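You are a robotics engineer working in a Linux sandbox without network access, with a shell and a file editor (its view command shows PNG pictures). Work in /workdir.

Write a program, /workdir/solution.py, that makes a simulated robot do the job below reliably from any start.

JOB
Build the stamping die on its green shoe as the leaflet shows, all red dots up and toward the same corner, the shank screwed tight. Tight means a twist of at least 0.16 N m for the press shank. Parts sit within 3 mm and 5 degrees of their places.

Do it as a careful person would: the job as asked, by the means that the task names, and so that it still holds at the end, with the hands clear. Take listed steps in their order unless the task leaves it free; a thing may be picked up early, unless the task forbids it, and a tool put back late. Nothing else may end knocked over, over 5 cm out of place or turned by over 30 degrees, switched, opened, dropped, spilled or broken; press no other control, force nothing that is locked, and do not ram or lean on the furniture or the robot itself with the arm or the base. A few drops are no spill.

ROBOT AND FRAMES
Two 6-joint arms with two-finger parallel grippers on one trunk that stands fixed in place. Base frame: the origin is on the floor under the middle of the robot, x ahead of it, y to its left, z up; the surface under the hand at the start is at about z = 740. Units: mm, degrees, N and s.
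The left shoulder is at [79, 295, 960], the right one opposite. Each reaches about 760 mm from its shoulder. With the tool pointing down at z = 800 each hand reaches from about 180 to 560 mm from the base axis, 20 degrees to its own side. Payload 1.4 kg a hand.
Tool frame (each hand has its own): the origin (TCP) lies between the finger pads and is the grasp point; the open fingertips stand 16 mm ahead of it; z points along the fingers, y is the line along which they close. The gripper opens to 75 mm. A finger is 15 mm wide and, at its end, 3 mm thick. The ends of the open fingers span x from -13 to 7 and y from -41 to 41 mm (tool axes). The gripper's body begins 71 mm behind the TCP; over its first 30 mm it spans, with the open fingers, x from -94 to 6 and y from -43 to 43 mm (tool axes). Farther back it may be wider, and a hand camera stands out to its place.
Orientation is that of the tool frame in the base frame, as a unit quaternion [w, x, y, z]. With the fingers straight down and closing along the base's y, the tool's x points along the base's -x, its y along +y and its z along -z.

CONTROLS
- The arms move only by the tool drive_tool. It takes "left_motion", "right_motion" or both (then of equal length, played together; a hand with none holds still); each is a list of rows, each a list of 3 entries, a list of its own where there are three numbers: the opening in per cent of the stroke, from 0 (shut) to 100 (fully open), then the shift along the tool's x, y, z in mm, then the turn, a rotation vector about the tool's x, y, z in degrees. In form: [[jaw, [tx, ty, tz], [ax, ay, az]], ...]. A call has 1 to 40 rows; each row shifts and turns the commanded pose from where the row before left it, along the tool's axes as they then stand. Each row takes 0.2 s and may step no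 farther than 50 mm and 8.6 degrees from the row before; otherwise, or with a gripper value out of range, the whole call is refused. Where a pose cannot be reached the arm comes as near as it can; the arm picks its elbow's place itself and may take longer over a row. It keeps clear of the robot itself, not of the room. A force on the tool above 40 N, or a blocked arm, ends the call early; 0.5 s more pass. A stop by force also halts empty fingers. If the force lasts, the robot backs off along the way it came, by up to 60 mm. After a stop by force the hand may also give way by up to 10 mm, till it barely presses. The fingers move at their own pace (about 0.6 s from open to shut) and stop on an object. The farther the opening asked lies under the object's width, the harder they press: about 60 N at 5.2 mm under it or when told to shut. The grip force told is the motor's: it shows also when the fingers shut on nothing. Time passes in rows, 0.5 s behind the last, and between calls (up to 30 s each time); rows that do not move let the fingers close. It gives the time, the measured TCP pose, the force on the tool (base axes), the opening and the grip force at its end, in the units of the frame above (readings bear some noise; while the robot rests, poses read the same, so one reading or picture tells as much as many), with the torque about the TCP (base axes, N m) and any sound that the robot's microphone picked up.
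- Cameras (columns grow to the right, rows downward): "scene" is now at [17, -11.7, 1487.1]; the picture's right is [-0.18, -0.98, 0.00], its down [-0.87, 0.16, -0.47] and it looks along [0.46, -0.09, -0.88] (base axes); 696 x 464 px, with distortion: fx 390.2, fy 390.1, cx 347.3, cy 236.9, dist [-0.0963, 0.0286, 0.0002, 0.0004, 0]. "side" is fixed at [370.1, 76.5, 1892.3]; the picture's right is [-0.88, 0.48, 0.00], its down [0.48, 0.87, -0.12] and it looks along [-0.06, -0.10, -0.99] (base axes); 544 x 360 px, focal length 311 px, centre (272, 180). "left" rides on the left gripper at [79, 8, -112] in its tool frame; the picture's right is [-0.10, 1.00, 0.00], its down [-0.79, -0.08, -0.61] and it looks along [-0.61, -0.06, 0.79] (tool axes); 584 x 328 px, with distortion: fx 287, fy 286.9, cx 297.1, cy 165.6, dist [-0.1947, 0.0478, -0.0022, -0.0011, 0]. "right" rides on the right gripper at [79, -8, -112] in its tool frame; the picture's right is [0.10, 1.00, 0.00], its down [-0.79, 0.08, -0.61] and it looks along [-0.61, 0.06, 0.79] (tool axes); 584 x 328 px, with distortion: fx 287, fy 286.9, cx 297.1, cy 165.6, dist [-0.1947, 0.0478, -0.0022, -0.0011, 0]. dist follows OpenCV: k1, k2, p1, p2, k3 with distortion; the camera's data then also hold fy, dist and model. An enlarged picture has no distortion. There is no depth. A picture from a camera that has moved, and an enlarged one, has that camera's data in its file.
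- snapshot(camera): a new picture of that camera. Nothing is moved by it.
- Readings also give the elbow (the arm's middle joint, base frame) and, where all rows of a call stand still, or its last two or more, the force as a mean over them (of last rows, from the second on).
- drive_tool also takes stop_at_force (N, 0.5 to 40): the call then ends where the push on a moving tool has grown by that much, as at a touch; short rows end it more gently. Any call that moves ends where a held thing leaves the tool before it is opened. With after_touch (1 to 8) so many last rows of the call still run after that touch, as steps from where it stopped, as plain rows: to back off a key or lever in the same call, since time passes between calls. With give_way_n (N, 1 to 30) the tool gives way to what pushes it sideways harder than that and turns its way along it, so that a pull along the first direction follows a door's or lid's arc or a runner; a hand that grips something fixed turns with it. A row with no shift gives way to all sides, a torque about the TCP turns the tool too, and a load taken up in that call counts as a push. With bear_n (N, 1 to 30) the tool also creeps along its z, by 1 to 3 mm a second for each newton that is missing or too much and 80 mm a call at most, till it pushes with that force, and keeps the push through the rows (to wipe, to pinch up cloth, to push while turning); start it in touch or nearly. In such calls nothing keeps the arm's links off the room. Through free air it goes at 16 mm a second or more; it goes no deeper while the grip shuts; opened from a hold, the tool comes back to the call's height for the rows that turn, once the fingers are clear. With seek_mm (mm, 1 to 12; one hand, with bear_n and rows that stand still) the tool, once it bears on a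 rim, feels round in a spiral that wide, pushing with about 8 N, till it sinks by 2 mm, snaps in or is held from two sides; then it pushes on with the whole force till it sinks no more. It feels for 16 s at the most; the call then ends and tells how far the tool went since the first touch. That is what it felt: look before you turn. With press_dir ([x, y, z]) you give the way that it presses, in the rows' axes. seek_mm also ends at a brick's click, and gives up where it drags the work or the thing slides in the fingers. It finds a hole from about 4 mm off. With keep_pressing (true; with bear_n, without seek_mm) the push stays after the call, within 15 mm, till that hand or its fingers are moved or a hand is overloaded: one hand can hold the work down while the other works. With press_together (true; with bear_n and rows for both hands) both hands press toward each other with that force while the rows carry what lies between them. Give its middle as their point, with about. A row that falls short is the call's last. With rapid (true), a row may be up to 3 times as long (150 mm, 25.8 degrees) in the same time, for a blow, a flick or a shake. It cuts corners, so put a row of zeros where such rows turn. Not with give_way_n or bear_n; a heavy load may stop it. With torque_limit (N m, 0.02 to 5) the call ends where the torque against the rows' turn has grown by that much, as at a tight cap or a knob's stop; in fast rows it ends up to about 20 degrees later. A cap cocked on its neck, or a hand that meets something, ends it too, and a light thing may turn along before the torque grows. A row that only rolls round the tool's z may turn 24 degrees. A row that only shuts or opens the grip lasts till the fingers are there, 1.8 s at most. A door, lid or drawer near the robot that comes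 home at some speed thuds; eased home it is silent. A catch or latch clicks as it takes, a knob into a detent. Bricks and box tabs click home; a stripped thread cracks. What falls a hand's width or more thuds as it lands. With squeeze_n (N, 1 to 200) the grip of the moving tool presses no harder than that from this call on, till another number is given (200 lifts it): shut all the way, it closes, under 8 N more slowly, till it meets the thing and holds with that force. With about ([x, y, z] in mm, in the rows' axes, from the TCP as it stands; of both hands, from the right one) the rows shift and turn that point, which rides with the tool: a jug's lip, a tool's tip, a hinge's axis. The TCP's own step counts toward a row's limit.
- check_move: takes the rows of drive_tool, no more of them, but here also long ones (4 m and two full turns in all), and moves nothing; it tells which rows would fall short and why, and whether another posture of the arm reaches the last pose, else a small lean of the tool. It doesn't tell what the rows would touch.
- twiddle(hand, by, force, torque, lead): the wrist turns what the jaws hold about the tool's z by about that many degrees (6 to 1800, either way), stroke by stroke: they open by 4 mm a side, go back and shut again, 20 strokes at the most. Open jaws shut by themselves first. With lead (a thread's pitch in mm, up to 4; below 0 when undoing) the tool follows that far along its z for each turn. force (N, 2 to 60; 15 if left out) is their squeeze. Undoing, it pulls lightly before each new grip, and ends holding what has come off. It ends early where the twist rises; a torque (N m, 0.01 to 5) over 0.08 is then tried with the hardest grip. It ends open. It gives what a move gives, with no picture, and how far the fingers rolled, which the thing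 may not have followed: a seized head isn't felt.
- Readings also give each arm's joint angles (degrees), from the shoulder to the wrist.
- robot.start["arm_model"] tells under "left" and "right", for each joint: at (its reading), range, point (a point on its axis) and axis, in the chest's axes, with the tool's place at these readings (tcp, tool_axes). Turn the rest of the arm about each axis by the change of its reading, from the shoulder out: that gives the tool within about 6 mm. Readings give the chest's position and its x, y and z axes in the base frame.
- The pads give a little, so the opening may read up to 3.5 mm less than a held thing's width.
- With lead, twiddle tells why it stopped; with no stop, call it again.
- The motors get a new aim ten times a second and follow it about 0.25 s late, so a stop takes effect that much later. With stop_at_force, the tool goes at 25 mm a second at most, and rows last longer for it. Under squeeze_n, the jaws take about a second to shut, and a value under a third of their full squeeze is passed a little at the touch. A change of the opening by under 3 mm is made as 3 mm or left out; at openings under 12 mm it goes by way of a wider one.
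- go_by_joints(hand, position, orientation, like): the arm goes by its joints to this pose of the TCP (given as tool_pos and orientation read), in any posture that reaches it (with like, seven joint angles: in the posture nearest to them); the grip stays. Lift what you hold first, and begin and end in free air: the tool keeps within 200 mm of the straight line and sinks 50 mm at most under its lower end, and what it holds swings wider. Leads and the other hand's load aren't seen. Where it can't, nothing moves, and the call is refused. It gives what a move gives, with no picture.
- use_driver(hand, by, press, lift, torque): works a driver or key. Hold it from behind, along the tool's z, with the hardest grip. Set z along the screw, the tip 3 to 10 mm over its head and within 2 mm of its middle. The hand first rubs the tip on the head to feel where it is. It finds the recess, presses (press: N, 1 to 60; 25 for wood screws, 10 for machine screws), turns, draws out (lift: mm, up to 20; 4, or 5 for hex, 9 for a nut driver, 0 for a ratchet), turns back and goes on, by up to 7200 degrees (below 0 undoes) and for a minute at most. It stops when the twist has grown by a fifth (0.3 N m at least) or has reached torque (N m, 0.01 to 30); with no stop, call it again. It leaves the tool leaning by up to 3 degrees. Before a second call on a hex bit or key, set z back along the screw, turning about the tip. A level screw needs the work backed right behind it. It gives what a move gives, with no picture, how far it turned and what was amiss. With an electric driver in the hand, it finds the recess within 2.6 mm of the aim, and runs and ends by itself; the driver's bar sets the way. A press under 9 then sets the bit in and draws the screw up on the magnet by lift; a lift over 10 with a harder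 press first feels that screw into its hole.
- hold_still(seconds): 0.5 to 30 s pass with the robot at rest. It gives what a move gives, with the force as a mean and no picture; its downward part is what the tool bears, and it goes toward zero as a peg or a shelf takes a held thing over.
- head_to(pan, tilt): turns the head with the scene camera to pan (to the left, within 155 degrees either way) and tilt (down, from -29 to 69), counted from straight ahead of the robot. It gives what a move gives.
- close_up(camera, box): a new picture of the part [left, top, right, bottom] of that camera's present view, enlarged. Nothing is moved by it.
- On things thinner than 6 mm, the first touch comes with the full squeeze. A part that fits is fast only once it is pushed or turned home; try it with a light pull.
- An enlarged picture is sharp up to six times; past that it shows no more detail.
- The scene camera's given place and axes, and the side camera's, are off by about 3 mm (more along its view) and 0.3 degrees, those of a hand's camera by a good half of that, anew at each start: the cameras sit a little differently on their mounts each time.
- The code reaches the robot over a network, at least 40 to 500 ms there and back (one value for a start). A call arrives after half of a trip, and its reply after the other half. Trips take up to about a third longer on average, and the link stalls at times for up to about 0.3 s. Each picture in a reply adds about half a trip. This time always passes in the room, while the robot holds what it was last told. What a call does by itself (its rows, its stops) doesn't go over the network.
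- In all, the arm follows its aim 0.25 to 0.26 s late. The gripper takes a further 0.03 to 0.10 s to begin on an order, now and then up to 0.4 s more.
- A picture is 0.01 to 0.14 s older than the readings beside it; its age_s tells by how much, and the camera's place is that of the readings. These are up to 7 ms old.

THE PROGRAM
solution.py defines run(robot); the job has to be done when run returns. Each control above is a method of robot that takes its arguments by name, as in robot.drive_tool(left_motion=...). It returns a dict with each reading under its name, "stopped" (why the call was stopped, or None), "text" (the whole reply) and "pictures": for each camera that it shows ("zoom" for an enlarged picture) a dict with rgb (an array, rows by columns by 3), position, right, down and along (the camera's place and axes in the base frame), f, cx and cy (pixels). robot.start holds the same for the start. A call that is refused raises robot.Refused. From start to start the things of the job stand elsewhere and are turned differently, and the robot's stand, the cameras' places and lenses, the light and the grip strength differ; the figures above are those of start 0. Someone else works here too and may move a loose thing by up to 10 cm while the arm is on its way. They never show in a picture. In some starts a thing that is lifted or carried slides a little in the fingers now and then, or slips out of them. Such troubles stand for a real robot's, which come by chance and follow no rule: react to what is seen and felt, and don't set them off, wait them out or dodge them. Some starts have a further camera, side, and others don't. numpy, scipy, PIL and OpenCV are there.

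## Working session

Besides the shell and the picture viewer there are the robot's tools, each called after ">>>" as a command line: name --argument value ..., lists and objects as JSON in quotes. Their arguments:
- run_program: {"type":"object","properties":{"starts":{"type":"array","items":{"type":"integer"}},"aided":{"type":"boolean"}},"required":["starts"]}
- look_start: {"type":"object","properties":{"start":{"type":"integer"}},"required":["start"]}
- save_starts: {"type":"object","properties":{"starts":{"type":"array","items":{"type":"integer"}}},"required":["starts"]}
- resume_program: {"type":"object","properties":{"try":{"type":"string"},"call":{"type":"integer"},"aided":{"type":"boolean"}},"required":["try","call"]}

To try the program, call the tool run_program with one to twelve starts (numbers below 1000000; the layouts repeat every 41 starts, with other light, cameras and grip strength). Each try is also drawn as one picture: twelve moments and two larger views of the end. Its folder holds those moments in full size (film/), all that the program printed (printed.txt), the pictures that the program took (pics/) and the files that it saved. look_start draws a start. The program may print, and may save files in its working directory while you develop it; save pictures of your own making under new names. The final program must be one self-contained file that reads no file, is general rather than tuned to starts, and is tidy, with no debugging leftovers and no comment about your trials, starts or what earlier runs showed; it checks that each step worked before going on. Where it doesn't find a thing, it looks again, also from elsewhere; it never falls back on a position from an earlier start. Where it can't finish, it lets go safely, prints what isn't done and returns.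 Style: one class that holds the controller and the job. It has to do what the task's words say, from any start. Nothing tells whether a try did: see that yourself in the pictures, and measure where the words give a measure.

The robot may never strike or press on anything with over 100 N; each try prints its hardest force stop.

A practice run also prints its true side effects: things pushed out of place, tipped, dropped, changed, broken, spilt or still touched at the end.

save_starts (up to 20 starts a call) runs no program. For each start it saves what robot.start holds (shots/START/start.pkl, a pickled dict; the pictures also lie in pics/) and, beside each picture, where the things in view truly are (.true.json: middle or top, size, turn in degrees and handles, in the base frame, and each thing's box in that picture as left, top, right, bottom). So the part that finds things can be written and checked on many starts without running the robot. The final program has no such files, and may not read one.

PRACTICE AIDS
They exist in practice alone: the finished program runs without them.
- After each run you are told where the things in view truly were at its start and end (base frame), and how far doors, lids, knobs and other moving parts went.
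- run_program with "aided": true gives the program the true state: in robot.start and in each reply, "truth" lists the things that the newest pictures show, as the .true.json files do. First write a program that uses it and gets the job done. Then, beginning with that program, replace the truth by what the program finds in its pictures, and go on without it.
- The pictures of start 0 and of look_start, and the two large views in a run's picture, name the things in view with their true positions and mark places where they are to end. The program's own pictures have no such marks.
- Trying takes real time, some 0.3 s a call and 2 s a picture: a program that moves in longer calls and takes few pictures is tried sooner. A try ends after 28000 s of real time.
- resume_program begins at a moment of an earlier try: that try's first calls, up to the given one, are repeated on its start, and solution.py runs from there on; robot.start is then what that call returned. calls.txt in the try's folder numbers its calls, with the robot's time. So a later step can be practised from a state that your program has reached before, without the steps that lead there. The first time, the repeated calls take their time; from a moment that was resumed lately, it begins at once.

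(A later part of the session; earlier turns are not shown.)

>>> run_program --starts '[104,106,107,70,71,69,68,61,62,64]'

```text
start 104: the program ran to its end; ended at 907 s after 596 calls; force stops 0; side effects: none; picture: runs/045_start104/film.png
truly, at the start (base frame, mm): die shoe middle [346.0, -204.0, 756.0], turned -177.0 degrees; die insert middle [214.0, -75.0, 750.0], turned 66.0 degrees; guide pillar middle [504.0, -336.0, 802.0], turned -91.0 degrees; strip guide middle [492.0, -254.0, 747.0], turned -162.0 degrees; die spring middle [466.0, -150.0, 756.0], turned 101.0 degrees; guide pillar middle [503.0, -386.0, 802.0], turned -91.0 degrees; strip guide middle [220.0, -363.0, 747.0], turned 143.0 degrees; die spring middle [421.0, -326.0, 756.0], turned -112.0 degrees; stripper plate middle [201.0, 71.0, 744.0], turned 95.0 degrees; punch plate middle [336.0, 86.0, 746.0], turned -54.0 degrees; round punch middle [502.0, -436.0, 775.0], turned -91.0 degrees; square punch middle [329.0, -452.0, 769.0], turned -10.0 degrees; top plate middle [484.0, -28.0, 749.0], turned 59.0 degrees; press shank middle [240.0, -492.0, 753.0], turned -3.0 degrees; shank rest middle [330.0, -540.0, 745.0], turned -90.0 degrees; tool block middle [502.0, -411.0, 755.0], turned -91.0 degrees
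truly, at the end (base frame, mm): die shoe middle [346.0, -204.0, 756.0], turned -177.0 degrees; die insert middle [347.0, -204.0, 764.0], turned -177.0 degrees; guide pillar middle [288.0, -206.0, 802.0], turned -89.0 degrees; strip guide middle [345.0, -175.0, 771.0], turned -177.0 degrees; die spring middle [288.0, -206.0, 802.0], turned 13.0 degrees; guide pillar middle [405.0, -201.0, 802.0], turned -88.0 degrees; strip guide middle [347.0, -233.0, 771.0], turned 2.0 degrees; die spring middle [405.0, -201.0, 802.0], turned 160.0 degrees; stripper plate middle [347.0, -204.0, 782.0], turned -178.0 degrees; punch plate middle [346.0, -203.0, 824.0], turned -178.0 degrees; round punch middle [362.0, -202.0, 810.0], turned -133.0 degrees; square punch middle [335.0, -204.0, 810.0], turned 2.0 degrees; top plate middle [347.0, -203.0, 839.0], turned 2.0 degrees; press shank middle [347.0, -203.0, 865.0], turned -86.0 degrees; shank rest middle [333.0, -542.0, 745.0], turned -90.0 degrees
The die is built.

start 106: the program ran to its end; ended at 1289 s after 814 calls; force stops 0; side effects: none; picture: runs/045_start106/film.png
truly, at the start (base frame, mm): die shoe middle [343.0, -207.0, 756.0], turned 91.0 degrees; die insert middle [495.0, -37.0, 750.0], turned -169.0 degrees; guide pillar middle [451.0, -343.0, 802.0], turned -90.0 degrees; strip guide middle [199.0, -155.0, 747.0], turned -33.0 degrees; die spring middle [437.0, -238.0, 756.0], turned -98.0 degrees; guide pillar middle [450.0, -393.0, 802.0], turned -90.0 degrees; strip guide middle [508.0, -154.0, 747.0], turned -135.0 degrees; die spring middle [212.0, -528.0, 756.0], turned 151.0 degrees; stripper plate middle [245.0, 237.0, 744.0], turned -59.0 degrees; punch plate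 middle [245.0, 1.0, 746.0], turned -41.0 degrees; round punch middle [450.0, -443.0, 775.0], turned -90.0 degrees; square punch middle [513.0, -403.0, 769.0], turned -93.0 degrees; top plate middle [498.0, 130.0, 749.0], turned 133.0 degrees; press shank middle [222.0, -240.0, 753.0], turned 111.0 degrees; shank rest middle [330.0, -490.0, 745.0], turned -90.0 degrees; tool block middle [450.0, -418.0, 755.0], turned -90.0 degrees
truly, at the end (base frame, mm): die shoe middle [343.0, -207.0, 756.0], turned 91.0 degrees; die insert middle [343.0, -208.0, 764.0], turned 90.0 degrees; guide pillar middle [343.0, -265.0, 802.0], turned 32.0 degrees; strip guide middle [314.0, -208.0, 771.0], turned 90.0 degrees; die spring middle [342.0, -264.0, 802.0], turned -9.0 degrees; guide pillar middle [342.0, -149.0, 802.0], turned 89.0 degrees; strip guide middle [371.0, -207.0, 771.0], turned -90.0 degrees; die spring middle [342.0, -149.0, 802.0], turned 30.0 degrees; stripper plate middle [343.0, -207.0, 782.0], turned 91.0 degrees; punch plate middle [343.0, -206.0, 824.0], turned 90.0 degrees; round punch middle [342.0, -223.0, 810.0], turned 73.0 degrees; square punch middle [343.0, -195.0, 810.0], turned 90.0 degrees; top plate middle [343.0, -207.0, 839.0], turned 90.0 degrees; press shank middle [343.0, -207.0, 865.0], turned -60.0 degrees; shank rest middle [331.0, -491.0, 745.0], turned -90.0 degrees
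Setback: the punch plate can't be reached.
Setback: the punch plate can't be reached.
Setback: the punch plate can't be reached.
Setback: the punch plate can't be reached.
Setback: the punch plate can't be reached.
Setback: the punch plate can't be reached.
Setback: the punch plate can't be reached.
Setback: the punch plate can't be reached.
Setback: the punch plate can't be reached.
Setback: the punch plate can't be reached.
Setback: the punch plate can't be reached.
Setback: the punch plate can't be reached.
Setback: the punch plate can't be reached.
Setback: the punch plate can't be reached.
Setback: the punch plate can't be reached.
Setback: the punch plate can't be reached.
Setback: the punch plate can't be reached.
Setback: the punch plate can't be reached.
Setback: the shank isn't where it was.
Setback: the hand met something at the shank.
The die is built.

start 107: the program ran to its end; ended at 862 s after 577 calls; force stops 0; side effects: none; picture: runs/045_start107/film.png
truly, at the start (base frame, mm): die shoe middle [393.0, -123.0, 756.0], turned -101.0 degrees; die insert middle [251.0, -154.0, 750.0], turned -63.0 degrees; guide pillar middle [461.0, -282.0, 802.0], turned -86.0 degrees; strip guide middle [246.0, 128.0, 747.0], turned -64.0 degrees; die spring middle [390.0, 29.0, 756.0], turned -60.0 degrees; guide pillar middle [465.0, -332.0, 802.0], turned -86.0 degrees; strip guide middle [389.0, 100.0, 747.0], turned -177.0 degrees; die spring middle [210.0, -2.0, 756.0], turned 146.0 degrees; stripper plate middle [259.0, 274.0, 744.0], turned 92.0 degrees; punch plate middle [373.0, 271.0, 746.0], turned -83.0 degrees; round punch middle [469.0, -382.0, 775.0], turned -86.0 degrees; square punch middle [496.0, -202.0,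 769.0], turned 59.0 degrees; top plate middle [544.0, 207.0, 749.0], turned 158.0 degrees; press shank middle [373.0, -267.0, 753.0], turned 4.0 degrees; shank rest middle [330.0, -390.0, 745.0], turned -90.0 degrees; tool block middle [467.0, -357.0, 755.0], turned -86.0 degrees
truly, at the end (base frame, mm): die shoe middle [393.0, -123.0, 756.0], turned -101.0 degrees; die insert middle [393.0, -122.0, 764.0], turned -101.0 degrees; guide pillar middle [405.0, -66.0, 802.0], turned -136.0 degrees; strip guide middle [421.0, -128.0, 771.0], turned -101.0 degrees; die spring middle [405.0, -65.0, 802.0], turned 108.0 degrees; guide pillar middle [381.0, -179.0, 802.0], turned -91.0 degrees; strip guide middle [365.0, -117.0, 771.0], turned 79.0 degrees; die spring middle [381.0, -179.0, 802.0], turned -151.0 degrees; stripper plate middle [393.0, -122.0, 782.0], turned -101.0 degrees; punch plate middle [393.0, -123.0, 824.0], turned -102.0 degrees; round punch middle [396.0, -106.0, 810.0], turned 138.0 degrees; square punch middle [391.0, -134.0, 810.0], turned 78.0 degrees; top plate middle [392.0, -122.0, 839.0], turned 78.0 degrees; press shank middle [392.0, -122.0, 865.0], turned -95.0 degrees; shank rest middle [334.0, -390.0, 745.0], turned -90.0 degrees
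The die is built.

start 70: the program ran to its end; ended at 1599 s after 894 calls; force stops 0; side effects: none; picture: runs/045_start70/film.png
truly, at the start (base frame, mm): die shoe middle [394.0, -217.0, 756.0], turned -5.0 degrees; die insert middle [265.0, 1.0, 750.0], turned -95.0 degrees; guide pillar middle [449.0, -388.0, 802.0], turned -93.0 degrees; strip guide middle [257.0, -259.0, 747.0], turned -56.0 degrees; die spring middle [360.0, -384.0, 756.0], turned 7.0 degrees; guide pillar middle [446.0, -438.0, 802.0], turned -93.0 degrees; strip guide middle [354.0, -71.0, 747.0], turned -140.0 degrees; die spring middle [223.0, -351.0, 756.0], turned -76.0 degrees; stripper plate middle [219.0, 145.0, 744.0], turned -105.0 degrees; punch plate middle [367.0, 117.0, 746.0], turned -111.0 degrees; round punch middle [443.0, -488.0, 775.0], turned -93.0 degrees; square punch middle [270.0, -325.0, 769.0], turned 93.0 degrees; top plate middle [586.0, 145.0, 749.0], turned -85.0 degrees; press shank middle [535.0, -410.0, 753.0], turned 175.0 degrees; tool block middle [445.0, -463.0, 755.0], turned -93.0 degrees; shank rest middle [330.0, -490.0, 745.0], turned -90.0 degrees
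truly, at the end (base frame, mm): die shoe middle [394.0, -217.0, 756.0], turned -5.0 degrees; die insert middle [395.0, -217.0, 764.0], turned -4.0 degrees; guide pillar middle [338.0, -211.0, 802.0], turned -62.0 degrees; strip guide middle [397.0, -188.0, 771.0], turned -5.0 degrees; die spring middle [338.0, -211.0, 802.0], turned -1.0 degrees; guide pillar middle [453.0, -221.0, 802.0], turned -17.0 degrees; strip guide middle [392.0, -246.0, 771.0], turned -4.0 degrees; die spring middle [453.0, -221.0, 802.0], turned 112.0 degrees; stripper plate middle [395.0, -216.0, 782.0], turned -5.0 degrees; punch plate middle [396.0, -216.0, 824.0], turned -6.0 degrees; square punch middle [408.0, -217.0, 810.0], turned 175.0 degrees; top plate middle [396.0, -215.0, 839.0], turned -5.0 degrees; press shank middle [396.0, -215.0, 865.0], turned -23.0 degrees; shank rest middle [330.0, -492.0, 745.0], turned -90.0 degrees; tool block middle [445.0, -463.0, 755.0], turned -93.0 degrees
Setback: the round punch doesn't go down.
Setback: the arm can't get there.
Setback: the top plate doesn't go in.
Setback: the top plate doesn't go in.
The die is built.

start 71: the program ran to its end; ended at 890 s after 600 calls; force stops 0; side effects: none; picture: runs/045_start71/film.png
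truly, at the start (base frame, mm): die shoe middle [334.0, -207.0, 756.0], turned -9.0 degrees; die insert middle [239.0, -68.0, 750.0], turned -165.0 degrees; guide pillar middle [400.0, -370.0, 802.0], turned -79.0 degrees; strip guide middle [474.0, 64.0, 747.0], turned 135.0 degrees; die spring middle [217.0, -364.0, 756.0], turned 156.0 degrees; guide pillar middle [409.0, -419.0, 802.0], turned -79.0 degrees; strip guide middle [285.0, 46.0, 747.0], turned 162.0 degrees; die spring middle [407.0, -69.0, 756.0], turned 123.0 degrees; stripper plate middle [237.0, 200.0, 744.0], turned 6.0 degrees; punch plate middle [360.0, 200.0, 746.0], turned -90.0 degrees; round punch middle [418.0, -468.0, 775.0], turned -79.0 degrees; square punch middle [280.0, -513.0, 769.0], turned -4.0 degrees; top plate middle [492.0, 185.0, 749.0], turned -18.0 degrees; press shank middle [550.0, -380.0, 753.0], turned -159.0 degrees; shank rest middle [330.0, -440.0, 745.0], turned -90.0 degrees; tool block middle [413.0, -444.0, 755.0], turned -79.0 degrees
truly, at the end (base frame, mm): die shoe middle [334.0, -207.0, 756.0], turned -9.0 degrees; die insert middle [335.0, -206.0, 764.0], turned -9.0 degrees; guide pillar middle [391.0, -216.0, 802.0], turned 5.0 degrees; strip guide middle [338.0, -178.0, 771.0], turned 172.0 degrees; die spring middle [390.0, -216.0, 802.0], turned 148.0 degrees; guide pillar middle [276.0, -197.0, 802.0], turned 37.0 degrees; strip guide middle [329.0, -236.0, 771.0], turned -9.0 degrees; die spring middle [276.0, -197.0, 802.0], turned 159.0 degrees; stripper plate middle [334.0, -206.0, 782.0], turned -9.0 degrees; punch plate middle [333.0, -206.0, 824.0], turned -9.0 degrees; square punch middle [345.0, -208.0, 810.0], turned -9.0 degrees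; top plate middle [333.0, -206.0, 839.0], turned -9.0 degrees; press shank middle [333.0, -206.0, 865.0], turned -29.0 degrees; shank rest middle [331.0, -443.0, 745.0], turned -90.0 degrees; tool block middle [413.0, -444.0, 755.0], turned -79.0 degrees
Setback: the guide doesn't go down.
The die is built.

start 69: the program ran to its end; ended at 3417 s after 1335 calls; force stops 0; side effects: none; picture: runs/045_start69/film.png
truly, at the start (base frame, mm): die shoe middle [450.0, -126.0, 756.0], turned 173.0 degrees; die insert middle [551.0, 204.0, 750.0], turned -4.0 degrees; guide pillar middle [591.0, -361.0, 802.0], turned -85.0 degrees; strip guide middle [288.0, 151.0, 747.0], turned 133.0 degrees; die spring middle [441.0, -367.0, 756.0], turned -40.0 degrees; guide pillar middle [596.0, -410.0, 802.0], turned -85.0 degrees; strip guide middle [618.0, -58.0, 747.0], turned 42.0 degrees; die spring middle [424.0, -283.0, 756.0], turned 24.0 degrees; stripper plate middle [360.0, 150.0, 744.0], turned -90.0 degrees; punch plate middle [447.0, 132.0, 746.0], turned -96.0 degrees; round punch middle [600.0, -460.0, 775.0], turned -85.0 degrees; square punch middle [434.0, -548.0, 769.0], turned 32.0 degrees; top plate middle [603.0, 69.0, 749.0], turned -98.0 degrees; press shank middle [589.0, -155.0, 753.0], turned -143.0 degrees; shank rest middle [430.0, -490.0, 745.0], turned -90.0 degrees; tool block middle [598.0, -435.0, 755.0], turned -85.0 degrees
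truly, at the end (base frame, mm): die shoe middle [450.0, -126.0, 756.0], turned 173.0 degrees; die insert middle [450.0, -127.0, 764.0], turned 173.0 degrees; guide pillar middle [508.0, -134.0, 802.0], turned 84.0 degrees; strip guide middle [453.0, -98.0, 771.0], turned 172.0 degrees; die spring middle [508.0, -134.0, 802.0], turned -12.0 degrees; guide pillar middle [392.0, -119.0, 802.0], turned 149.0 degrees; strip guide middle [446.0, -155.0, 771.0], turned 173.0 degrees; die spring middle [557.0, -313.0, 761.0], turned 46.0 degrees; stripper plate middle [450.0, -126.0, 782.0], turned 173.0 degrees; punch plate middle [447.0, 132.0, 746.0], turned -96.0 degrees; round punch middle [600.0, -460.0, 775.0], turned -84.0 degrees; square punch middle [434.0, -548.0, 769.0], turned 32.0 degrees; top plate middle [603.0, 69.0, 749.0], turned -98.0 degrees; press shank middle [589.0, -155.0, 753.0], turned -143.0 degrees; shank rest middle [430.0, -490.0, 745.0], turned -90.0 degrees
Setback: the stripper slipped out of the fingers.
Setback: the spring slipped out of the fingers.
Setback: the spring can't be found.
Setback: the spring can't be found.
Setback: the spring can't be found.
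Setback: the spring can't be found.
Setback: the spring can't be found.
Setback: the spring can't be found.
Setback: the spring can't be found.
Setback: the spring can't be found.
Setback: the spring can't be found.
Setback: the spring can't be found.
Setback: the spring can't be found.
Setback: the spring can't be found.
Setback: the spring can't be found.
Setback: the spring can't be found.
Setback: the spring can't be found.
Setback: the spring can't be found.
Setback: the spring can't be found.
Setback: the spring can't be found.
Setback: the spring can't be found.
Setback: the spring can't be found.
Setback: the spring can't be found.
Setback: the spring can't be found.
Setback: the spring isn't where it was.
Setback: the spring can't be found.
Setback: the spring can't be found.
Setback: the spring isn't where it was.
Setback: the spring can't be found.
Setback: the spring can't be found.
Setback: the spring can't be found.
Setback: the spring isn't where it was.
Not done: set in the spring, set in the punch plate, set in the round punch, set in the square punch, set in the top plate, screw the shank tight, square up the stack, put the shank's rest back.

start 68: the program ran to its end; ended at 848 s after 541 calls; force stops 0; side effects: none; picture: runs/045_start68/film.png
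truly, at the start (base frame, mm): die shoe middle [411.0, -174.0, 756.0], turned -87.0 degrees; die insert middle [301.0, -226.0, 750.0], turned 126.0 degrees; guide pillar middle [510.0, -337.0, 802.0], turned -100.0 degrees; strip guide middle [298.0, -114.0, 747.0], turned -153.0 degrees; die spring middle [595.0, -445.0, 756.0], turned 179.0 degrees; guide pillar middle [501.0, -386.0, 802.0], turned -100.0 degrees; strip guide middle [376.0, 38.0, 747.0], turned -93.0 degrees; die spring middle [334.0, -385.0, 756.0], turned -34.0 degrees; stripper plate middle [509.0, 67.0, 744.0], turned 173.0 degrees; punch plate middle [378.0, 235.0, 746.0], turned 53.0 degrees; round punch middle [493.0, -436.0, 775.0], turned -100.0 degrees; square punch middle [396.0, -419.0, 769.0], turned -178.0 degrees; top plate middle [539.0, -185.0, 749.0], turned 113.0 degrees; press shank middle [265.0, -418.0, 753.0], turned 45.0 degrees; tool block middle [497.0, -411.0, 755.0], turned -100.0 degrees; shank rest middle [380.0, -490.0, 745.0], turned -90.0 degrees
truly, at the end (base frame, mm): die shoe middle [411.0, -174.0, 756.0], turned -87.0 degrees; die insert middle [411.0, -173.0, 764.0], turned -87.0 degrees; guide pillar middle [408.0, -115.0, 802.0], turned 125.0 degrees; strip guide middle [439.0, -172.0, 771.0], turned -87.0 degrees; die spring middle [413.0, -231.0, 802.0], turned -179.0 degrees; guide pillar middle [414.0, -231.0, 802.0], turned -89.0 degrees; strip guide middle [382.0, -176.0, 771.0], turned -87.0 degrees; die spring middle [408.0, -115.0, 802.0], turned -137.0 degrees; stripper plate middle [411.0, -173.0, 782.0], turned -88.0 degrees; punch plate middle [411.0, -172.0, 824.0], turned -88.0 degrees; round punch middle [410.0, -157.0, 810.0],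 turned -43.0 degrees; square punch middle [412.0, -185.0, 810.0], turned 92.0 degrees; top plate middle [411.0, -173.0, 839.0], turned 93.0 degrees; press shank middle [411.0, -173.0, 865.0], turned -83.0 degrees; shank rest middle [382.0, -491.0, 745.0], turned -90.0 degrees
The die is built.

start 61: the program ran to its end; ended at 1308 s after 696 calls; force stops 0; side effects: none; picture: runs/045_start61/film.png
truly, at the start (base frame, mm): die shoe middle [418.0, -258.0, 756.0], turned 143.0 degrees; die insert middle [505.0, 94.0, 750.0], turned -150.0 degrees; guide pillar middle [437.0, -409.0, 802.0], turned -97.0 degrees; strip guide middle [255.0, -252.0, 747.0], turned -170.0 degrees; die spring middle [542.0, -460.0, 756.0], turned 158.0 degrees; guide pillar middle [431.0, -459.0, 802.0], turned -97.0 degrees; strip guide middle [261.0, -136.0, 747.0], turned -68.0 degrees; die spring middle [493.0, -649.0, 756.0], turned 142.0 degrees; stripper plate middle [261.0, 29.0, 744.0], turned -100.0 degrees; punch plate middle [354.0, 167.0, 746.0], turned -89.0 degrees; round punch middle [425.0, -509.0, 775.0], turned -97.0 degrees; square punch middle [273.0, -467.0, 769.0], turned -98.0 degrees; top plate middle [414.0, -50.0, 749.0], turned -52.0 degrees; press shank middle [222.0, -335.0, 753.0], turned 49.0 degrees; tool block middle [428.0, -484.0, 755.0], turned -97.0 degrees; shank rest middle [330.0, -540.0, 745.0], turned -90.0 degrees
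truly, at the end (base frame, mm): die shoe middle [418.0, -258.0, 756.0], turned 143.0 degrees; die insert middle [419.0, -259.0, 764.0], turned 143.0 degrees; guide pillar middle [373.0, -223.0, 802.0], turned -94.0 degrees; strip guide middle [436.0, -236.0, 771.0], turned 143.0 degrees; die spring middle [464.0, -295.0, 802.0], turned 0.0 degrees; guide pillar middle [464.0, -294.0, 802.0], turned -95.0 degrees; strip guide middle [401.0, -282.0, 771.0], turned -37.0 degrees; die spring middle [373.0, -222.0, 802.0], turned -125.0 degrees; stripper plate middle [418.0, -258.0, 782.0], turned 142.0 degrees; punch plate middle [418.0, -259.0, 824.0], turned 141.0 degrees; round punch middle [430.0, -269.0, 810.0], turned 81.0 degrees; square punch middle [409.0, -251.0, 810.0], turned -39.0 degrees; top plate middle [418.0, -259.0, 839.0], turned -38.0 degrees; press shank middle [418.0, -259.0, 865.0], turned 73.0 degrees; shank rest middle [331.0, -539.0, 745.0], turned -90.0 degrees; tool block middle [428.0, -484.0, 755.0], turned -97.0 degrees
Setback: out of reach.
Setback: the spring doesn't go in.
Setback: the top plate slipped out of the fingers.
The die is built.

start 62: the program ran to its end; ended at 1298 s after 821 calls; force stops 0; side effects: none; picture: runs/045_start62/film.png
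truly, at the start (base frame, mm): die shoe middle [465.0, -211.0, 756.0], turned -84.0 degrees; die insert middle [580.0, -218.0, 750.0], turned 8.0 degrees; guide pillar middle [591.0, -371.0, 802.0], turned -112.0 degrees; strip guide middle [452.0, -354.0, 747.0], turned -68.0 degrees; die spring middle [563.0, -129.0, 756.0], turned 93.0 degrees; guide pillar middle [573.0, -417.0, 802.0], turned -112.0 degrees; strip guide middle [340.0, 74.0, 747.0], turned -164.0 degrees; die spring middle [628.0, -614.0, 756.0], turned 96.0 degrees; stripper plate middle [370.0, 207.0, 744.0], turned -84.0 degrees; punch plate middle [556.0, 58.0, 746.0], turned -44.0 degrees; round punch middle [554.0, -463.0, 775.0], turned -112.0 degrees; square punch middle [315.0, -481.0, 769.0], turned -34.0 degrees; top plate middle [335.0, -98.0, 749.0], turned 82.0 degrees; press shank middle [418.0, -682.0, 753.0], turned -47.0 degrees; shank rest middle [430.0, -540.0, 745.0], turned -90.0 degrees; tool block middle [563.0, -440.0, 755.0], turned -112.0 degrees
truly, at the end (base frame, mm): die shoe middle [465.0, -211.0, 756.0], turned -84.0 degrees; die insert middle [464.0, -210.0, 764.0], turned -84.0 degrees; guide pillar middle [470.0, -269.0, 802.0], turned 15.0 degrees; strip guide middle [436.0, -214.0, 771.0], turned -84.0 degrees; die spring middle [539.0, -192.0, 754.0], turned -103.0 degrees; guide pillar middle [459.0, -154.0, 802.0], turned -11.0 degrees; strip guide middle [493.0, -208.0, 771.0], turned -84.0 degrees; die spring middle [459.0, -155.0, 802.0], turned -171.0 degrees; stripper plate middle [465.0, -212.0, 782.0], turned -84.0 degrees; punch plate middle [556.0, 58.0, 746.0], turned -44.0 degrees; round punch middle [553.0, -463.0, 775.0], turned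 -111.0 degrees; square punch middle [315.0, -481.0, 769.0], turned -34.0 degrees; top plate middle [335.0, -98.0, 749.0], turned 82.0 degrees; press shank middle [418.0, -682.0, 753.0], turned -47.0 degrees; shank rest middle [430.0, -540.0, 745.0], turned -90.0 degrees
Setback: the guide slipped out of the fingers.
Setback: the guide lies on another face.
Setback: the pillar slid in the fingers.
Setback: the spring slipped out of the fingers.
Setback: the spring isn't where it was.
Setback: the spring isn't where it was.
Setback: the spring isn't where it was.
Setback: the spring isn't where it was.
Setback: the spring isn't where it was.
Setback: the spring isn't where it was.
Setback: the spring isn't where it was.
Setback: the spring isn't where it was.
Setback: the spring isn't where it was.
Setback: the spring isn't where it was.
Setback: the spring isn't where it was.
Setback: the spring isn't where it was.
Setback: the spring isn't where it was.
Setback: the spring isn't where it was.
Setback: the spring isn't where it was.
Setback: the spring isn't where it was.
Setback: the spring isn't where it was.
Setback: the spring isn't where it was.
Setback: the spring isn't where it was.
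Setback: the spring isn't where it was.
Setback: the spring isn't where it was.
Setback: the spring isn't where it was.
Setback: the spring isn't where it was.
Setback: the spring isn't where it was.
Setback: the spring isn't where it was.
Setback: the spring isn't where it was.
Setback: the spring isn't where it was.
Setback: the spring isn't where it was.
Setback: the spring isn't where it was.
Setback: the spring isn't where it was.
Setback: the spring isn't where it was.
Setback: the spring isn't where it was.
Setback: the spring isn't where it was.
Setback: the spring isn't where it was.
Setback: the spring isn't where it was.
Setback: the spring isn't where it was.
Setback: the spring isn't where it was.
Setback: the spring isn't where it was.
Setback: the spring isn't where it was.
Not done: set in the spring, set in the punch plate, set in the round punch, set in the square punch, set in the top plate, screw the shank tight, square up the stack, put the shank's rest back.

start 64: the program ran to its end; ended at 1119 s after 718 calls; force stops 0; side effects: none; picture: runs/045_start64/film.png
truly, at the start (base frame, mm): die shoe middle [389.0, -221.0, 756.0], turned 1.0 degrees; die insert middle [552.0, -202.0, 750.0], turned 41.0 degrees; guide pillar middle [562.0, -343.0, 802.0], turned -104.0 degrees; strip guide middle [453.0, -43.0, 747.0], turned -34.0 degrees; die spring middle [363.0, -131.0, 756.0], turned -121.0 degrees; guide pillar middle [549.0, -391.0, 802.0], turned -104.0 degrees; strip guide middle [708.0, 159.0, 747.0], turned -80.0 degrees; die spring middle [555.0, -79.0, 756.0], turned 126.0 degrees; stripper plate middle [356.0, 91.0, 744.0], turned -95.0 degrees; punch plate middle [456.0, 181.0, 746.0], turned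 -89.0 degrees; round punch middle [537.0, -440.0, 775.0], turned -104.0 degrees; square punch middle [625.0, -418.0, 769.0], turned 179.0 degrees; top plate middle [539.0, 127.0, 749.0], turned -97.0 degrees; press shank middle [330.0, -377.0, 753.0], turned -66.0 degrees; shank rest middle [430.0, -440.0, 745.0], turned -90.0 degrees; tool block middle [543.0, -415.0, 755.0], turned -104.0 degrees
truly, at the end (base frame, mm): die shoe middle [389.0, -221.0, 756.0], turned 1.0 degrees; die insert middle [389.0, -220.0, 764.0], turned 1.0 degrees; guide pillar middle [447.0, -220.0, 802.0], turned 146.0 degrees; strip guide middle [389.0, -250.0, 771.0], turned -180.0 degrees; die spring middle [331.0, -220.0, 802.0], turned -121.0 degrees; guide pillar middle [331.0, -220.0, 802.0], turned 11.0 degrees; strip guide middle [389.0, -191.0, 771.0], turned -179.0 degrees; die spring middle [447.0, -220.0, 802.0], turned 156.0 degrees; stripper plate middle [389.0, -220.0, 782.0], turned 1.0 degrees; punch plate middle [389.0, -220.0, 824.0], turned 0.0 degrees; round punch middle [373.0, -220.0, 810.0], turned -75.0 degrees; square punch middle [401.0, -220.0, 810.0], turned -180.0 degrees; top plate middle [389.0, -219.0, 839.0], turned -180.0 degrees; press shank middle [389.0, -219.0, 865.0], turned 29.0 degrees; shank rest middle [430.0, -441.0, 745.0], turned -90.0 degrees
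Setback: the stripper isn't where it was.
Setback: the punch plate slipped out of the fingers.
Setback: the punch plate slipped out of the fingers.
Setback: the top plate slipped out of the fingers.
Setback: the top plate slipped out of the fingers.
Setback: the shank slipped out of the fingers.
The die is built.
```

```bash
cd /workdir && grep -n -E "SETBACK|plan " runs/045_start69/log.txt | head -30 | cut -c1-200; echo; grep -n -E "SETBACK|plan " runs/045_start62/log.txt | head -40 | cut -c1-200; cat devb.py
```

```text
19:  12.0 plan insert inf (np.float64(0.9781630566946999), 'left', array([422.99,  -2.96, 740.  ])) None
46:  84.8 plan insert 0.71 None None
89: 146.5 plan guide 0.95 None None
136: 198.6 plan guide inf (np.float64(3.0730638028278765), 'right', array([470.48, -32.36, 740.  ])) None
159: 233.1 plan guide 0.67 None None
199: 278.2 plan pillar 0.95 None None
248: 336.4 plan pillar 1.36 None None
290: 394.2 plan stripper 2.36 None None
303: 416.0 SETBACK the stripper slipped out of the fingers
309: 424.7 plan stripper 4.32 (np.float64(2.944581441006939), 'left', array([359.85,  69.48, 740.  ])) None
347: 489.9 plan spring 0.35 None None
358: 512.8 SETBACK the spring slipped out of the fingers
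389: 610.6 plan spring 0.47 None None
433: 659.2 SETBACK the spring can't be found
463: 754.8 SETBACK the spring can't be found
493: 848.5 SETBACK the spring can't be found
523: 942.6 SETBACK the spring can't be found
553:1036.5 SETBACK the spring can't be found
583:1130.4 SETBACK the spring can't be found
613:1223.7 SETBACK the spring can't be found
643:1316.3 SETBACK the spring can't be found
673:1408.6 SETBACK the spring can't be found
703:1501.5 SETBACK the spring can't be found
733:1594.8 SETBACK the spring can't be found
763:1688.7 SETBACK the spring can't be found
793:1781.3 SETBACK the spring can't be found
823:1875.8 SETBACK the spring can't be found
853:1969.8 SETBACK the spring can't be found
883:2064.0 SETBACK the spring can't be found
913:2157.7 SETBACK the spring can't be found

19:  10.6 plan insert 1.26 None None
55:  62.5 plan guide 0.66 None None
87:  91.5 plan guide 0.64 None None
100: 108.9 SETBACK the guide slipped out of the fingers
106: 116.9 plan guide 2.16 None None
109: 127.9 SETBACK the guide lies on another face
113: 134.4 plan guide inf (np.float64(3.9364383644721563), 'right', array([334.93,  56.36, 743.5 ])) None
132: 167.0 plan guide 2.15 None None
225: 228.9 plan pillar 0.47 None None
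262: 267.0 plan pillar 0.88 None None
280: 289.9 SETBACK the pillar slid in the fingers
284: 294.6 plan pillar 0.88 None None
326: 333.8 plan stripper 4.35 (np.float64(2.2444860460422587), 'left', array([361.18,  77.52, 740.  ])) None
350: 375.5 plan stripper 1.28 None None
387: 421.4 plan spring 0.44 None None
398: 440.0 SETBACK the spring slipped out of the fingers
404: 445.8 plan spring 0.35 None None
407: 456.0 SETBACK the spring isn't where it was
412: 461.8 plan spring 0.44 None None
415: 471.7 SETBACK the spring isn't where it was
420: 477.2 plan spring 0.65 None None
423: 487.0 SETBACK the spring isn't where it was
428: 492.4 plan spring 1.35 None None
431: 502.8 SETBACK the spring isn't where it was
436: 508.8 plan spring 1.69 None None
439: 518.6 SETBACK the spring isn't where it was
444: 524.1 plan spring 1.93 None None
447: 533.9 SETBACK the spring isn't where it was
452: 539.1 plan spring 2.30 None None
455: 548.8 SETBACK the spring isn't where it was
460: 554.0 plan spring 2.57 None None
464: 564.6 SETBACK the spring isn't where it was
469: 569.8 plan spring 2.59 None None
473: 580.6 SETBACK the spring isn't where it was
478: 586.2 plan spring 2.92 None None
514: 623.3 plan spring 2.96 None None
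517: 629.2 SETBACK the spring isn't where it was
522: 634.7 plan spring 3.04 (np.float64(3.519666879485422), 'right', array([ 541.26, -197.8 ,  740.  ])) None
525: 648.0 SETBACK the spring isn't where it was
530: 653.4 plan spring 3.30 (np.float64(3.625610498740332), 'right', array([ 559.75, -213.85,  740.  ])) None
import sys,time,traceback
sys.path.insert(0,'/workdir')
import sol
from sol import *
import pickle
np.set_printoptions(precision=2,suppress=True,linewidth=170)
KIND={'die shoe':'shoe','die insert':'insert','strip guide':'guide','guide pillar':'pillar','stripper plate':'stripper','die spring':'spring','punch plate':'punch plate','round punch':'round punch','square punch':'square punch','top plate':'top plate','press shank':'shank','shank rest':'rest','tool block':'block','leaflet':'leaflet'}
def true_pose(t):
    R=rot(Z*t['yaw']*DEG)
    if t['name']=='press shank' and t['tilt']>45: return pose(t['centre'],R@rot(X*-t['tilt']*DEG))@pose((0,0,-23.5))
    return pose([*t['centre'][:2],t['foot_top_z'][0]],R)
def draw(view,bodies,scale=1.5):
    im=cv2.resize(view.rgb,None,fx=scale,fy=scale,interpolation=cv2.INTER_CUBIC)
    seen=view.visible_edges(bodies)
    if sum(map(len,seen.values())):
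      for p in view.samples(seen,[])[0]: cv2.circle(im,tuple(np.round((p*scale+(scale-1)/2)*16).astype(int)),12,(0,255,0),-1,cv2.LINE_AA,4)
    return im
def f6(e): return '['+' '.join(f'{v:.2f}' for v in e[:3])+' | '+' '.join(f'{v/DEG:.2f}' for v in e[3:])+']'
class Proxy:
    def __init__(s,robot,n=0): s.r=robot; s.calls=n; s.start=robot.start; s.Refused=robot.Refused
    def __getattr__(s,k):
        f=getattr(s.r,k)
        def g(**kw): s.calls+=1; return f(**kw)
        return g
def restore(s,path):
    s.__dict__.update(pickle.load(open('/workdir/runs/'+path,'rb')))
    for t in s.things+s.missing+s.places: t.shape=SHAPES[t.kind]
class Dev(DieBuilder):
    def __init__(s,robot,resume=None):
        if resume: restore(s,resume); s.robot=Proxy(robot,s.calls)
        else: s.n=0; super().__init__(Proxy(robot))
        s.log=open('log.txt','w'); s.t0=time.time(); s.fits=[]
    def state(s): return {k:v for k,v in s.__dict__.items() if k not in('robot','log','view','find_fingers','last_pic','stop_at')}
    def mark(s,name):
        s.calls=s.robot.calls; pickle.dump(s.state(),open(f'state{s.calls}.pkl','wb')); s.note('MARK',name,s.calls)
    def note(s,*w):
        if w[0]=='fit': return s.fits.append(w[1])
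        if w[0]=='held': s.held=w[1]; return
        print(f"{s.reply['t']:6.1f}",*[f6(x) if isinstance(x,np.ndarray) and x.shape==(6,) else f'{x:.2f}' if isinstance(x,float) else x for x in w],file=s.log,flush=True)
    def drive(s,arm,rows,**o):
        aim=arm.aim; h=arm.name
        try: return super().drive(arm,rows,**o)
        finally:
            r=s.reply
            s.note('   .',h[0],len(rows),'miss',offset(arm.placed(aim),arm.tool.T),'F',r[h+'_wrist_force'],'Tz',r[h+'_wrist_torque'][2],'gap',r[h+'_finger_gap'],r[h+'_gripper_force'],r['stopped'] or '',*(l for l in r['text'].split('\n') if 'sound' in l or 'hear' in l or 'out of reach' in l))
    def hand_view(s,arm,points):
        s.view=super().hand_view(arm,points); s.n+=1; v=s.view
        pickle.dump((s.things,s.arms,arm,points,cv2.imencode('.png',v.rgb)[1],dict(f=v.f,cx=v.centre[0],cy=v.centre[1])),open(f'look{s.n:03d}.pkl','wb'))
        return v
    def measure_hold(s,view,part):
        H=part.T; r=super().measure_hold(view,part); s.note('  hold',s.n,part.kind,s.held,offset(H,part.T))
        cv2.imwrite(f'look{s.n:03d}.jpg',draw(view,[part])[...,::-1]); return r
    def look(s,arm,subject,*a):
        anchor=subject.parent or subject; s.fits=[]
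        T0=arm.tool.T; A0=anchor.T
        ok=super().look(arm,subject,*a)
        s.note('  look',s.n,subject.kind,np.array(s.fits+[s.view.agreement([subject])]),'f',round(s.view.f),'rel',offset(inv(A0)@T0,inv(anchor.T)@arm.tool.T),'' if ok else 'FAILED')
        cv2.imwrite(f'look{s.n:03d}.jpg',draw(s.view,[b for b in s.things if b.rides_on(anchor) or b is arm.held])[...,::-1])
        return ok
    def overview(s):
        v=super().overview(); cv2.imwrite(f'over{s.robot.calls}.png',v.rgb[...,::-1]); return v
    def close_up(s,name,*a):
        p=super().close_up(name,*a); s.last_pic=p; return p
    def gauge_stack(s):
        st=pickle.dumps((s.things,s.head)); r=super().gauge_stack(); s.n+=1; p=s.last_pic
        pickle.dump((st,p),open(f'gauge{s.n:03d}.pkl','wb')); s.note('gauge',s.n,r); return r
    def bring(s,place):
        if not place.taken: s.mark(place.kind)
        if not place.taken and place.kind==getattr(s,'stop_at',None): raise RuntimeError('stop')
        return super().bring(place)
    def free_hands(s):
        s.mark('recover'); return super().free_hands()
    def plan_stroke(s,*a):
        s.mark('stroke'); return super().plan_stroke(*a)
    def straighten(s,*a):
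        s.mark('straighten'); return super().straighten(*a)
    def go_on(s):
        s.find_fingers=lambda arm:0; s.__dict__.setdefault('straightenings',0)
        if not hasattr(s,'rest'): s.rest=s.stand.parent; s.rest_home=s.rest.middle(); s.dropped=False
        for p in s.places+[s.stand]+[t.place for t in s.things+s.missing if t.place]: p.covered=p.shape.sizes[0]>100
        if not hasattr(s,'head'):
            s.take(s.robot.head_to(pan=-8,tilt=55)); s.head=camera_pose(s.close_up('scene',np.array([[0,0],[.1,.1]]),6))
        s.build()
```

View /workdir/runs/045_start69/film.png

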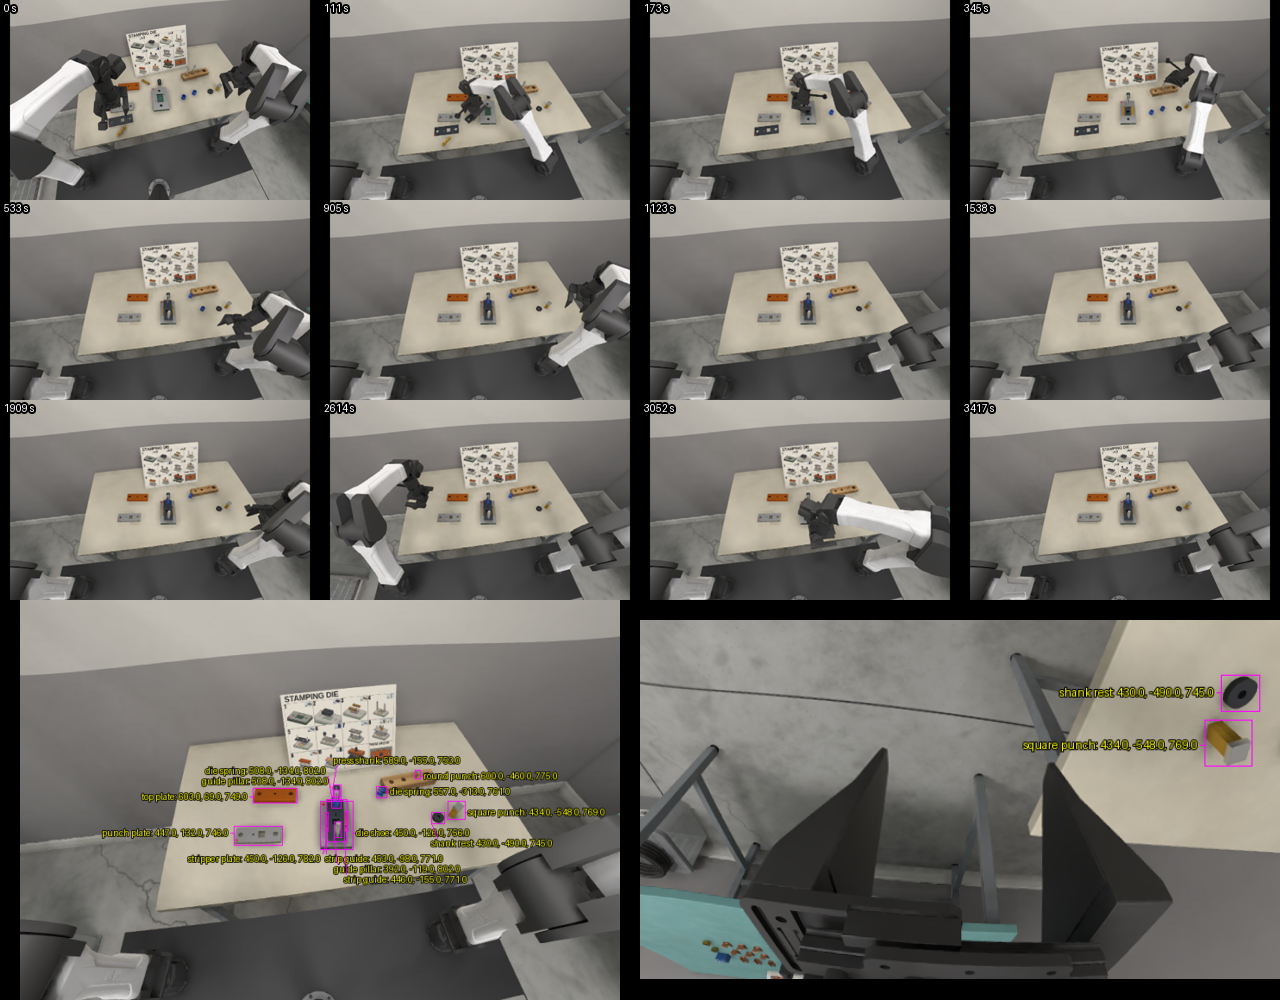

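```bash
cd /workdir && sed -n 347,392p runs/045_start69/log.txt | cut -c1-190; ls runs/045_start69 | grep -E "over|state" | head -30 | tr '\n' ' '; echo; sed -n 387,430p runs/045_start62/log.txt | cut -c1-190;  ls runs/045_start62 | grep -E "over|state" | head -70 | tr '\n' ' '
```

```text
 489.9 plan spring 0.35 None None
 498.3    . r 24 miss [-1.29 -1.59 1.65 | 0.13 -0.29 -0.28] F [-0.3, -0.2, 1.0] Tz 0.01 gap 74.70 0.10 
 498.3   look 108 spring [0.76 0.76 0.98] f 598 rel [1.63 -0.69 1.30 | -0.21 -0.86 -0.01] 
 500.8    . r 4 miss [-0.56 1.10 0.67 | 0.21 0.08 0.24] F [0.1, 0.4, 0.1] Tz 0.02 gap 39.70 0.00 
 500.8   look 109 spring [0.75 0.75 0.86] f 735 rel [-0.95 0.38 -0.52 | -0.05 -0.00 -0.10] 
 504.1    . r 6 miss [0.71 -0.70 0.25 | -0.18 0.06 0.13] F [-0.2, 0.9, 0.2] Tz -0.03 gap 39.70 0.10 
 504.1   look 110 spring [0.73 0.73 0.59] f 618 rel [1.50 -0.55 -0.11 | -0.22 0.02 0.08] 
 506.3    . r 1 miss [0.51 -0.50 0.24 | -0.18 0.07 0.13] F [-0.7, 0.1, 0.8] Tz 0.05 gap 27.50 56.70 
 508.8    . r 7 miss [1.01 -0.09 -2.44 | -0.02 0.16 -0.01] F [1.3, 0.1, -1.5] Tz 0.00 gap 27.50 55.80 
 508.8   hold 111 spring 0.79 [-0.27 0.17 -0.25 | 0.20 -0.31 0.03]
 512.8    . r 12 miss [-16.24 -43.66 6.22 | 0.31 -0.23 -6.83] F [-0.9, -1.1, 0.1] Tz -0.01 gap 0.00 42.60 stopped in row 9 (right hand): the held thing left the tool; the commanded pose is n
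 512.8 SETBACK the spring slipped out of the fingers
 512.8 MARK recover 276
 514.2    . r 1 miss [0.00 -0.10 -0.50 | -0.00 -0.00 0.00] F [0.4, -0.7, 0.6] Tz 0.00 gap 35.00 0.10 
 521.7    . r 33 miss [-0.83 -1.03 -1.05 | 0.03 0.15 0.10] F [0.6, 0.9, -0.7] Tz 0.06 gap 35.00 0.00 
 521.7 seek spring 0.39 [ 565.61 -315.36  756.  ]
 521.7 seek spring 0.39 [ 565.61 -315.36  756.  ]
 533.2    . r 9 miss [0.35 -1.18 0.83 | -0.35 -0.15 -0.14] F [-0.8, 1.2, -0.6] Tz -0.01 gap 75.00 0.10 
 533.2 seek spring 0.00 [  0.   0. 756.]
 541.8    . r 32 miss [-0.22 2.19 1.47 | 0.39 -0.13 0.05] F [-1.0, -0.1, -0.2] Tz -0.02 gap 75.00 0.10 
 541.8 seek spring 0.00 [  0.   0. 756.]
 549.8    . r 31 miss [0.68 -0.77 0.54 | -0.06 0.35 0.13] F [0.7, 0.3, -0.2] Tz 0.02 gap 75.00 0.10 
 549.8 seek spring 0.00 [  0.   0. 756.]
 553.5    . r 10 miss [-0.65 -0.14 -0.54 | 0.15 0.04 -0.46] F [0.0, -1.1, -0.6] Tz 0.01 gap 75.00 0.10 
 561.2    . l 33 miss [0.52 0.03 1.63 | -0.22 0.13 0.36] F [0.0, -0.5, 0.2] Tz -0.02 gap 74.90 0.10 
 561.2 seek spring 0.00 [  0.   0. 756.]
 569.6    . l 33 miss [0.96 -0.55 -1.64 | 0.43 -0.02 -0.60] F [0.4, -0.1, 1.1] Tz 0.00 gap 74.90 0.10 
 572.8    . r 11 miss [-0.16 1.32 -0.10 | -0.08 -0.21 0.16] F [-2.0, 1.6, -0.6] Tz -0.01 gap 75.00 0.10 
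 572.8 seek spring 0.00 [  0.   0. 756.]
 577.1    . r 12 miss [0.18 0.62 -0.84 | 0.04 -0.17 -0.02] F [1.6, 0.1, 1.0] Tz -0.03 gap 75.00 0.00 
 577.1 seek spring 0.00 [  0.   0. 756.]
 581.0    . r 10 miss [-0.29 -1.56 0.97 | -0.32 0.16 0.04] F [-0.1, 0.4, -1.5] Tz -0.03 gap 75.00 0.10 
 581.0 seek spring 0.00 [  0.   0. 756.]
 587.9    . r 26 miss [0.60 0.50 -1.92 | 0.21 -0.16 0.37] F [0.3, -0.9, -0.2] Tz -0.01 gap 75.00 0.10 
 594.9    . l 30 miss [0.07 -0.03 1.97 | -0.28 -0.33 0.45] F [-1.2, 0.7, -0.7] Tz 0.04 gap 74.90 0.20 
 594.9 seek spring 0.00 [  0.   0. 756.]
 602.8    . l 30 miss [2.78 4.02 1.47 | 0.12 0.17 -0.60] F [-0.4, 1.4, 0.9] Tz -0.04 gap 74.90 0.10 
 607.0    . r 16 miss [-0.97 -1.46 0.90 | 0.15 0.02 -0.49] F [-1.2, 1.0, -0.8] Tz -0.01 gap 75.00 0.20 
 607.0 seek spring 0.27 [ 570.47 -309.59  756.  ]
 610.6    . r 8 miss [0.45 -1.01 -0.23 | -0.33 -0.07 -0.08] F [0.4, 0.9, -1.0] Tz 0.02 gap 75.00 0.10 
 610.6 seek spring 0.51 [ 571.92 -300.59  754.2 ]
 610.6 MARK spring 311
 610.6 plan spring 0.47 None None
 618.8    . r 27 miss [1.16 2.98 1.62 | 0.38 -0.17 0.72] F [-0.2, -0.2, 1.1] Tz 0.02 gap 75.00 0.00 
 618.8   look 122 spring [0.76 0.76 0.99] f 596 rel [0.41 -1.45 0.33 | 0.19 -0.66 0.03] 
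 621.4    . r 4 miss [-0.36 -0.23 -0.74 | -0.26 0.04 -0.07] F [-0.1, -0.4, 0.0] Tz 0.02 gap 40.00 0.10 
over1029.png over1063.png over1100.png over1134.png over1168.png over1205.png over1239.png over1273.png over1307.png over14.png over236.png over287.png over349.png over383.png over417.png over451.png over485.png over519.png over553.png over587.png over621.png over655.png over689.png over723.png over757.png over791.png over825.png over859.png over893.png over927.png 
 421.4 plan spring 0.44 None None
 430.1    . r 34 miss [0.28 -0.45 2.86 | -0.05 -0.50 0.31] F [2.7, 0.5, -0.2] Tz 0.01 gap 74.90 0.20 
 430.1   look 113 spring [0.8  0.8  0.98] f 610 rel [-0.49 -0.64 -0.60 | -0.11 -0.39 0.01] 
 431.9    . r 4 miss [0.09 -0.43 -0.43 | 0.04 0.46 -0.13] F [-1.7, -0.2, -0.1] Tz 0.05 gap 39.80 0.10 
 431.9   look 114 spring [0.76 0.76 0.91] f 751 rel [-1.57 -0.18 -0.10 | -0.17 0.07 -0.02] 
 434.2    . r 6 miss [0.36 0.21 0.47 | 0.04 0.06 -0.26] F [-1.0, -0.4, 0.3] Tz 0.01 gap 39.80 0.10 
 434.2   look 115 spring [0.72 0.72 0.69] f 648 rel [-0.44 0.33 -0.14 | 0.03 0.24 -0.00] 
 435.6    . r 1 miss [0.66 0.42 0.04 | 0.20 -0.10 -0.27] F [0.0, -1.1, 1.8] Tz -0.01 gap 26.90 52.00 
 437.6    . r 7 miss [-1.42 -0.61 -3.48 | -0.17 0.33 -0.06] F [0.4, 0.5, -0.9] Tz 0.01 gap 26.90 51.80 
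 437.6   hold 116 spring 0.80 [0.15 0.12 0.18 | 0.02 0.42 0.00]
 440.0    . r 13 miss [85.64 15.82 -17.76 | 0.24 0.58 -35.17] F [3.5, -0.6, -0.2] Tz -0.02 gap 0.00 40.70 stopped in row 5 (right hand): the held thing left the tool; the commanded pose is n
 440.0 SETBACK the spring slipped out of the fingers
 440.0 MARK recover 314
 441.1    . r 1 miss [1.12 0.33 2.66 | 0.08 -0.24 -0.02] F [-2.2, -0.6, -0.2] Tz -0.02 gap 35.10 0.10 
 445.8    . r 20 miss [0.07 0.67 0.39 | -0.02 -0.11 0.03] F [1.2, -2.4, 0.2] Tz -0.02 gap 35.10 0.20 
 445.8 seek spring 0.58 [ 537.2 -194.7  756. ]
 445.8 MARK spring 325
 445.8 plan spring 0.35 None None
 456.0    . r 24 miss [-1.56 -1.35 -2.68 | 0.10 0.51 -0.17] F [0.7, 0.9, -1.0] Tz -0.02 gap 74.90 0.10 
 456.0   look 117 spring [0.41 0.41 0.62] f 602 rel [0.06 -0.13 0.06 | -0.02 -0.02 0.00] FAILED
 456.0 SETBACK the spring isn't where it was
 456.0 MARK recover 327
 461.8    . r 24 miss [0.99 0.32 -2.19 | 0.07 -0.35 0.19] F [-0.1, -0.6, 1.4] Tz 0.05 gap 74.90 0.00 
 461.8 seek spring 0.59 [ 537.08 -194.72  756.  ]
 461.8 MARK spring 337
 461.8 plan spring 0.44 None None
 471.7    . r 22 miss [-1.63 -1.77 -0.71 | -0.25 0.16 -0.01] F [2.5, 0.7, -0.4] Tz 0.02 gap 74.90 0.00 
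 471.7   look 118 spring [0.44 0.44 0.52] f 598 rel [0.03 -0.02 0.01 | -0.00 -0.01 0.00] FAILED
 471.7 SETBACK the spring isn't where it was
 471.7 MARK recover 339
 477.2    . r 22 miss [0.54 1.60 -1.78 | 0.05 0.15 -0.13] F [0.9, -1.4, 0.3] Tz 0.02 gap 74.90 0.10 
 477.2 seek spring 0.59 [ 537.16 -194.68  756.  ]
 477.2 MARK spring 349
 477.2 plan spring 0.65 None None
 487.0    . r 22 miss [-0.10 -0.39 3.61 | 0.39 -0.38 0.22] F [1.5, -0.5, 0.5] Tz 0.02 gap 74.90 0.00 
 487.0   look 119 spring [0.46 0.46 0.93] f 607 rel [0.01 -0.00 0.00 | 0.00 -0.00 0.00] FAILED
 487.0 SETBACK the spring isn't where it was
 487.0 MARK recover 351
 492.4    . r 22 miss [-0.11 2.24 1.85 | -0.37 0.38 -0.13] F [1.2, -0.3, -0.1] Tz -0.05 gap 74.90 0.00 
 492.4 seek spring 0.59 [ 537.11 -194.75  756.  ]
 492.4 MARK spring 361
 492.4 plan spring 1.35 None None
 502.8    . r 25 miss [-0.45 -0.78 2.93 | 0.09 -0.44 -0.34] F [1.1, 0.8, 0.0] Tz -0.01 gap 74.90 0.10 
 502.8   look 120 spring [0.35 0.35 0.6 ] f 608 rel [0.00 -0.00 0.00 | -0.00 -0.00 0.00] FAILED
over14.png over225.png over325.png over337.png over349.png over361.png over373.png over385.png over397.png over409.png over422.png over435.png over471.png over483.png over495.png over507.png over519.png over531.png over543.png over555.png over567.png over580.png over592.png over604.png over616.png over628.png over645.png over657.png over669.png over682.png over694.png over706.png over718.png over733.png over745.png over757.png over769.png over781.png over793.png over806.png over818.png over85.png over97.png state114.pkl state14.pkl state171.pkl state198.pkl state215.pkl state225.pkl state253.pkl state275.pkl state3.pkl state304.pkl state314.pkl state325.pkl state327.pkl state337.pkl state339.pkl state349.pkl state351.pkl state361.pkl state363.pkl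 state373.pkl state375.pkl state385.pkl state387.pkl state397.pkl state399.pkl state40.pkl state409.pkl 
```

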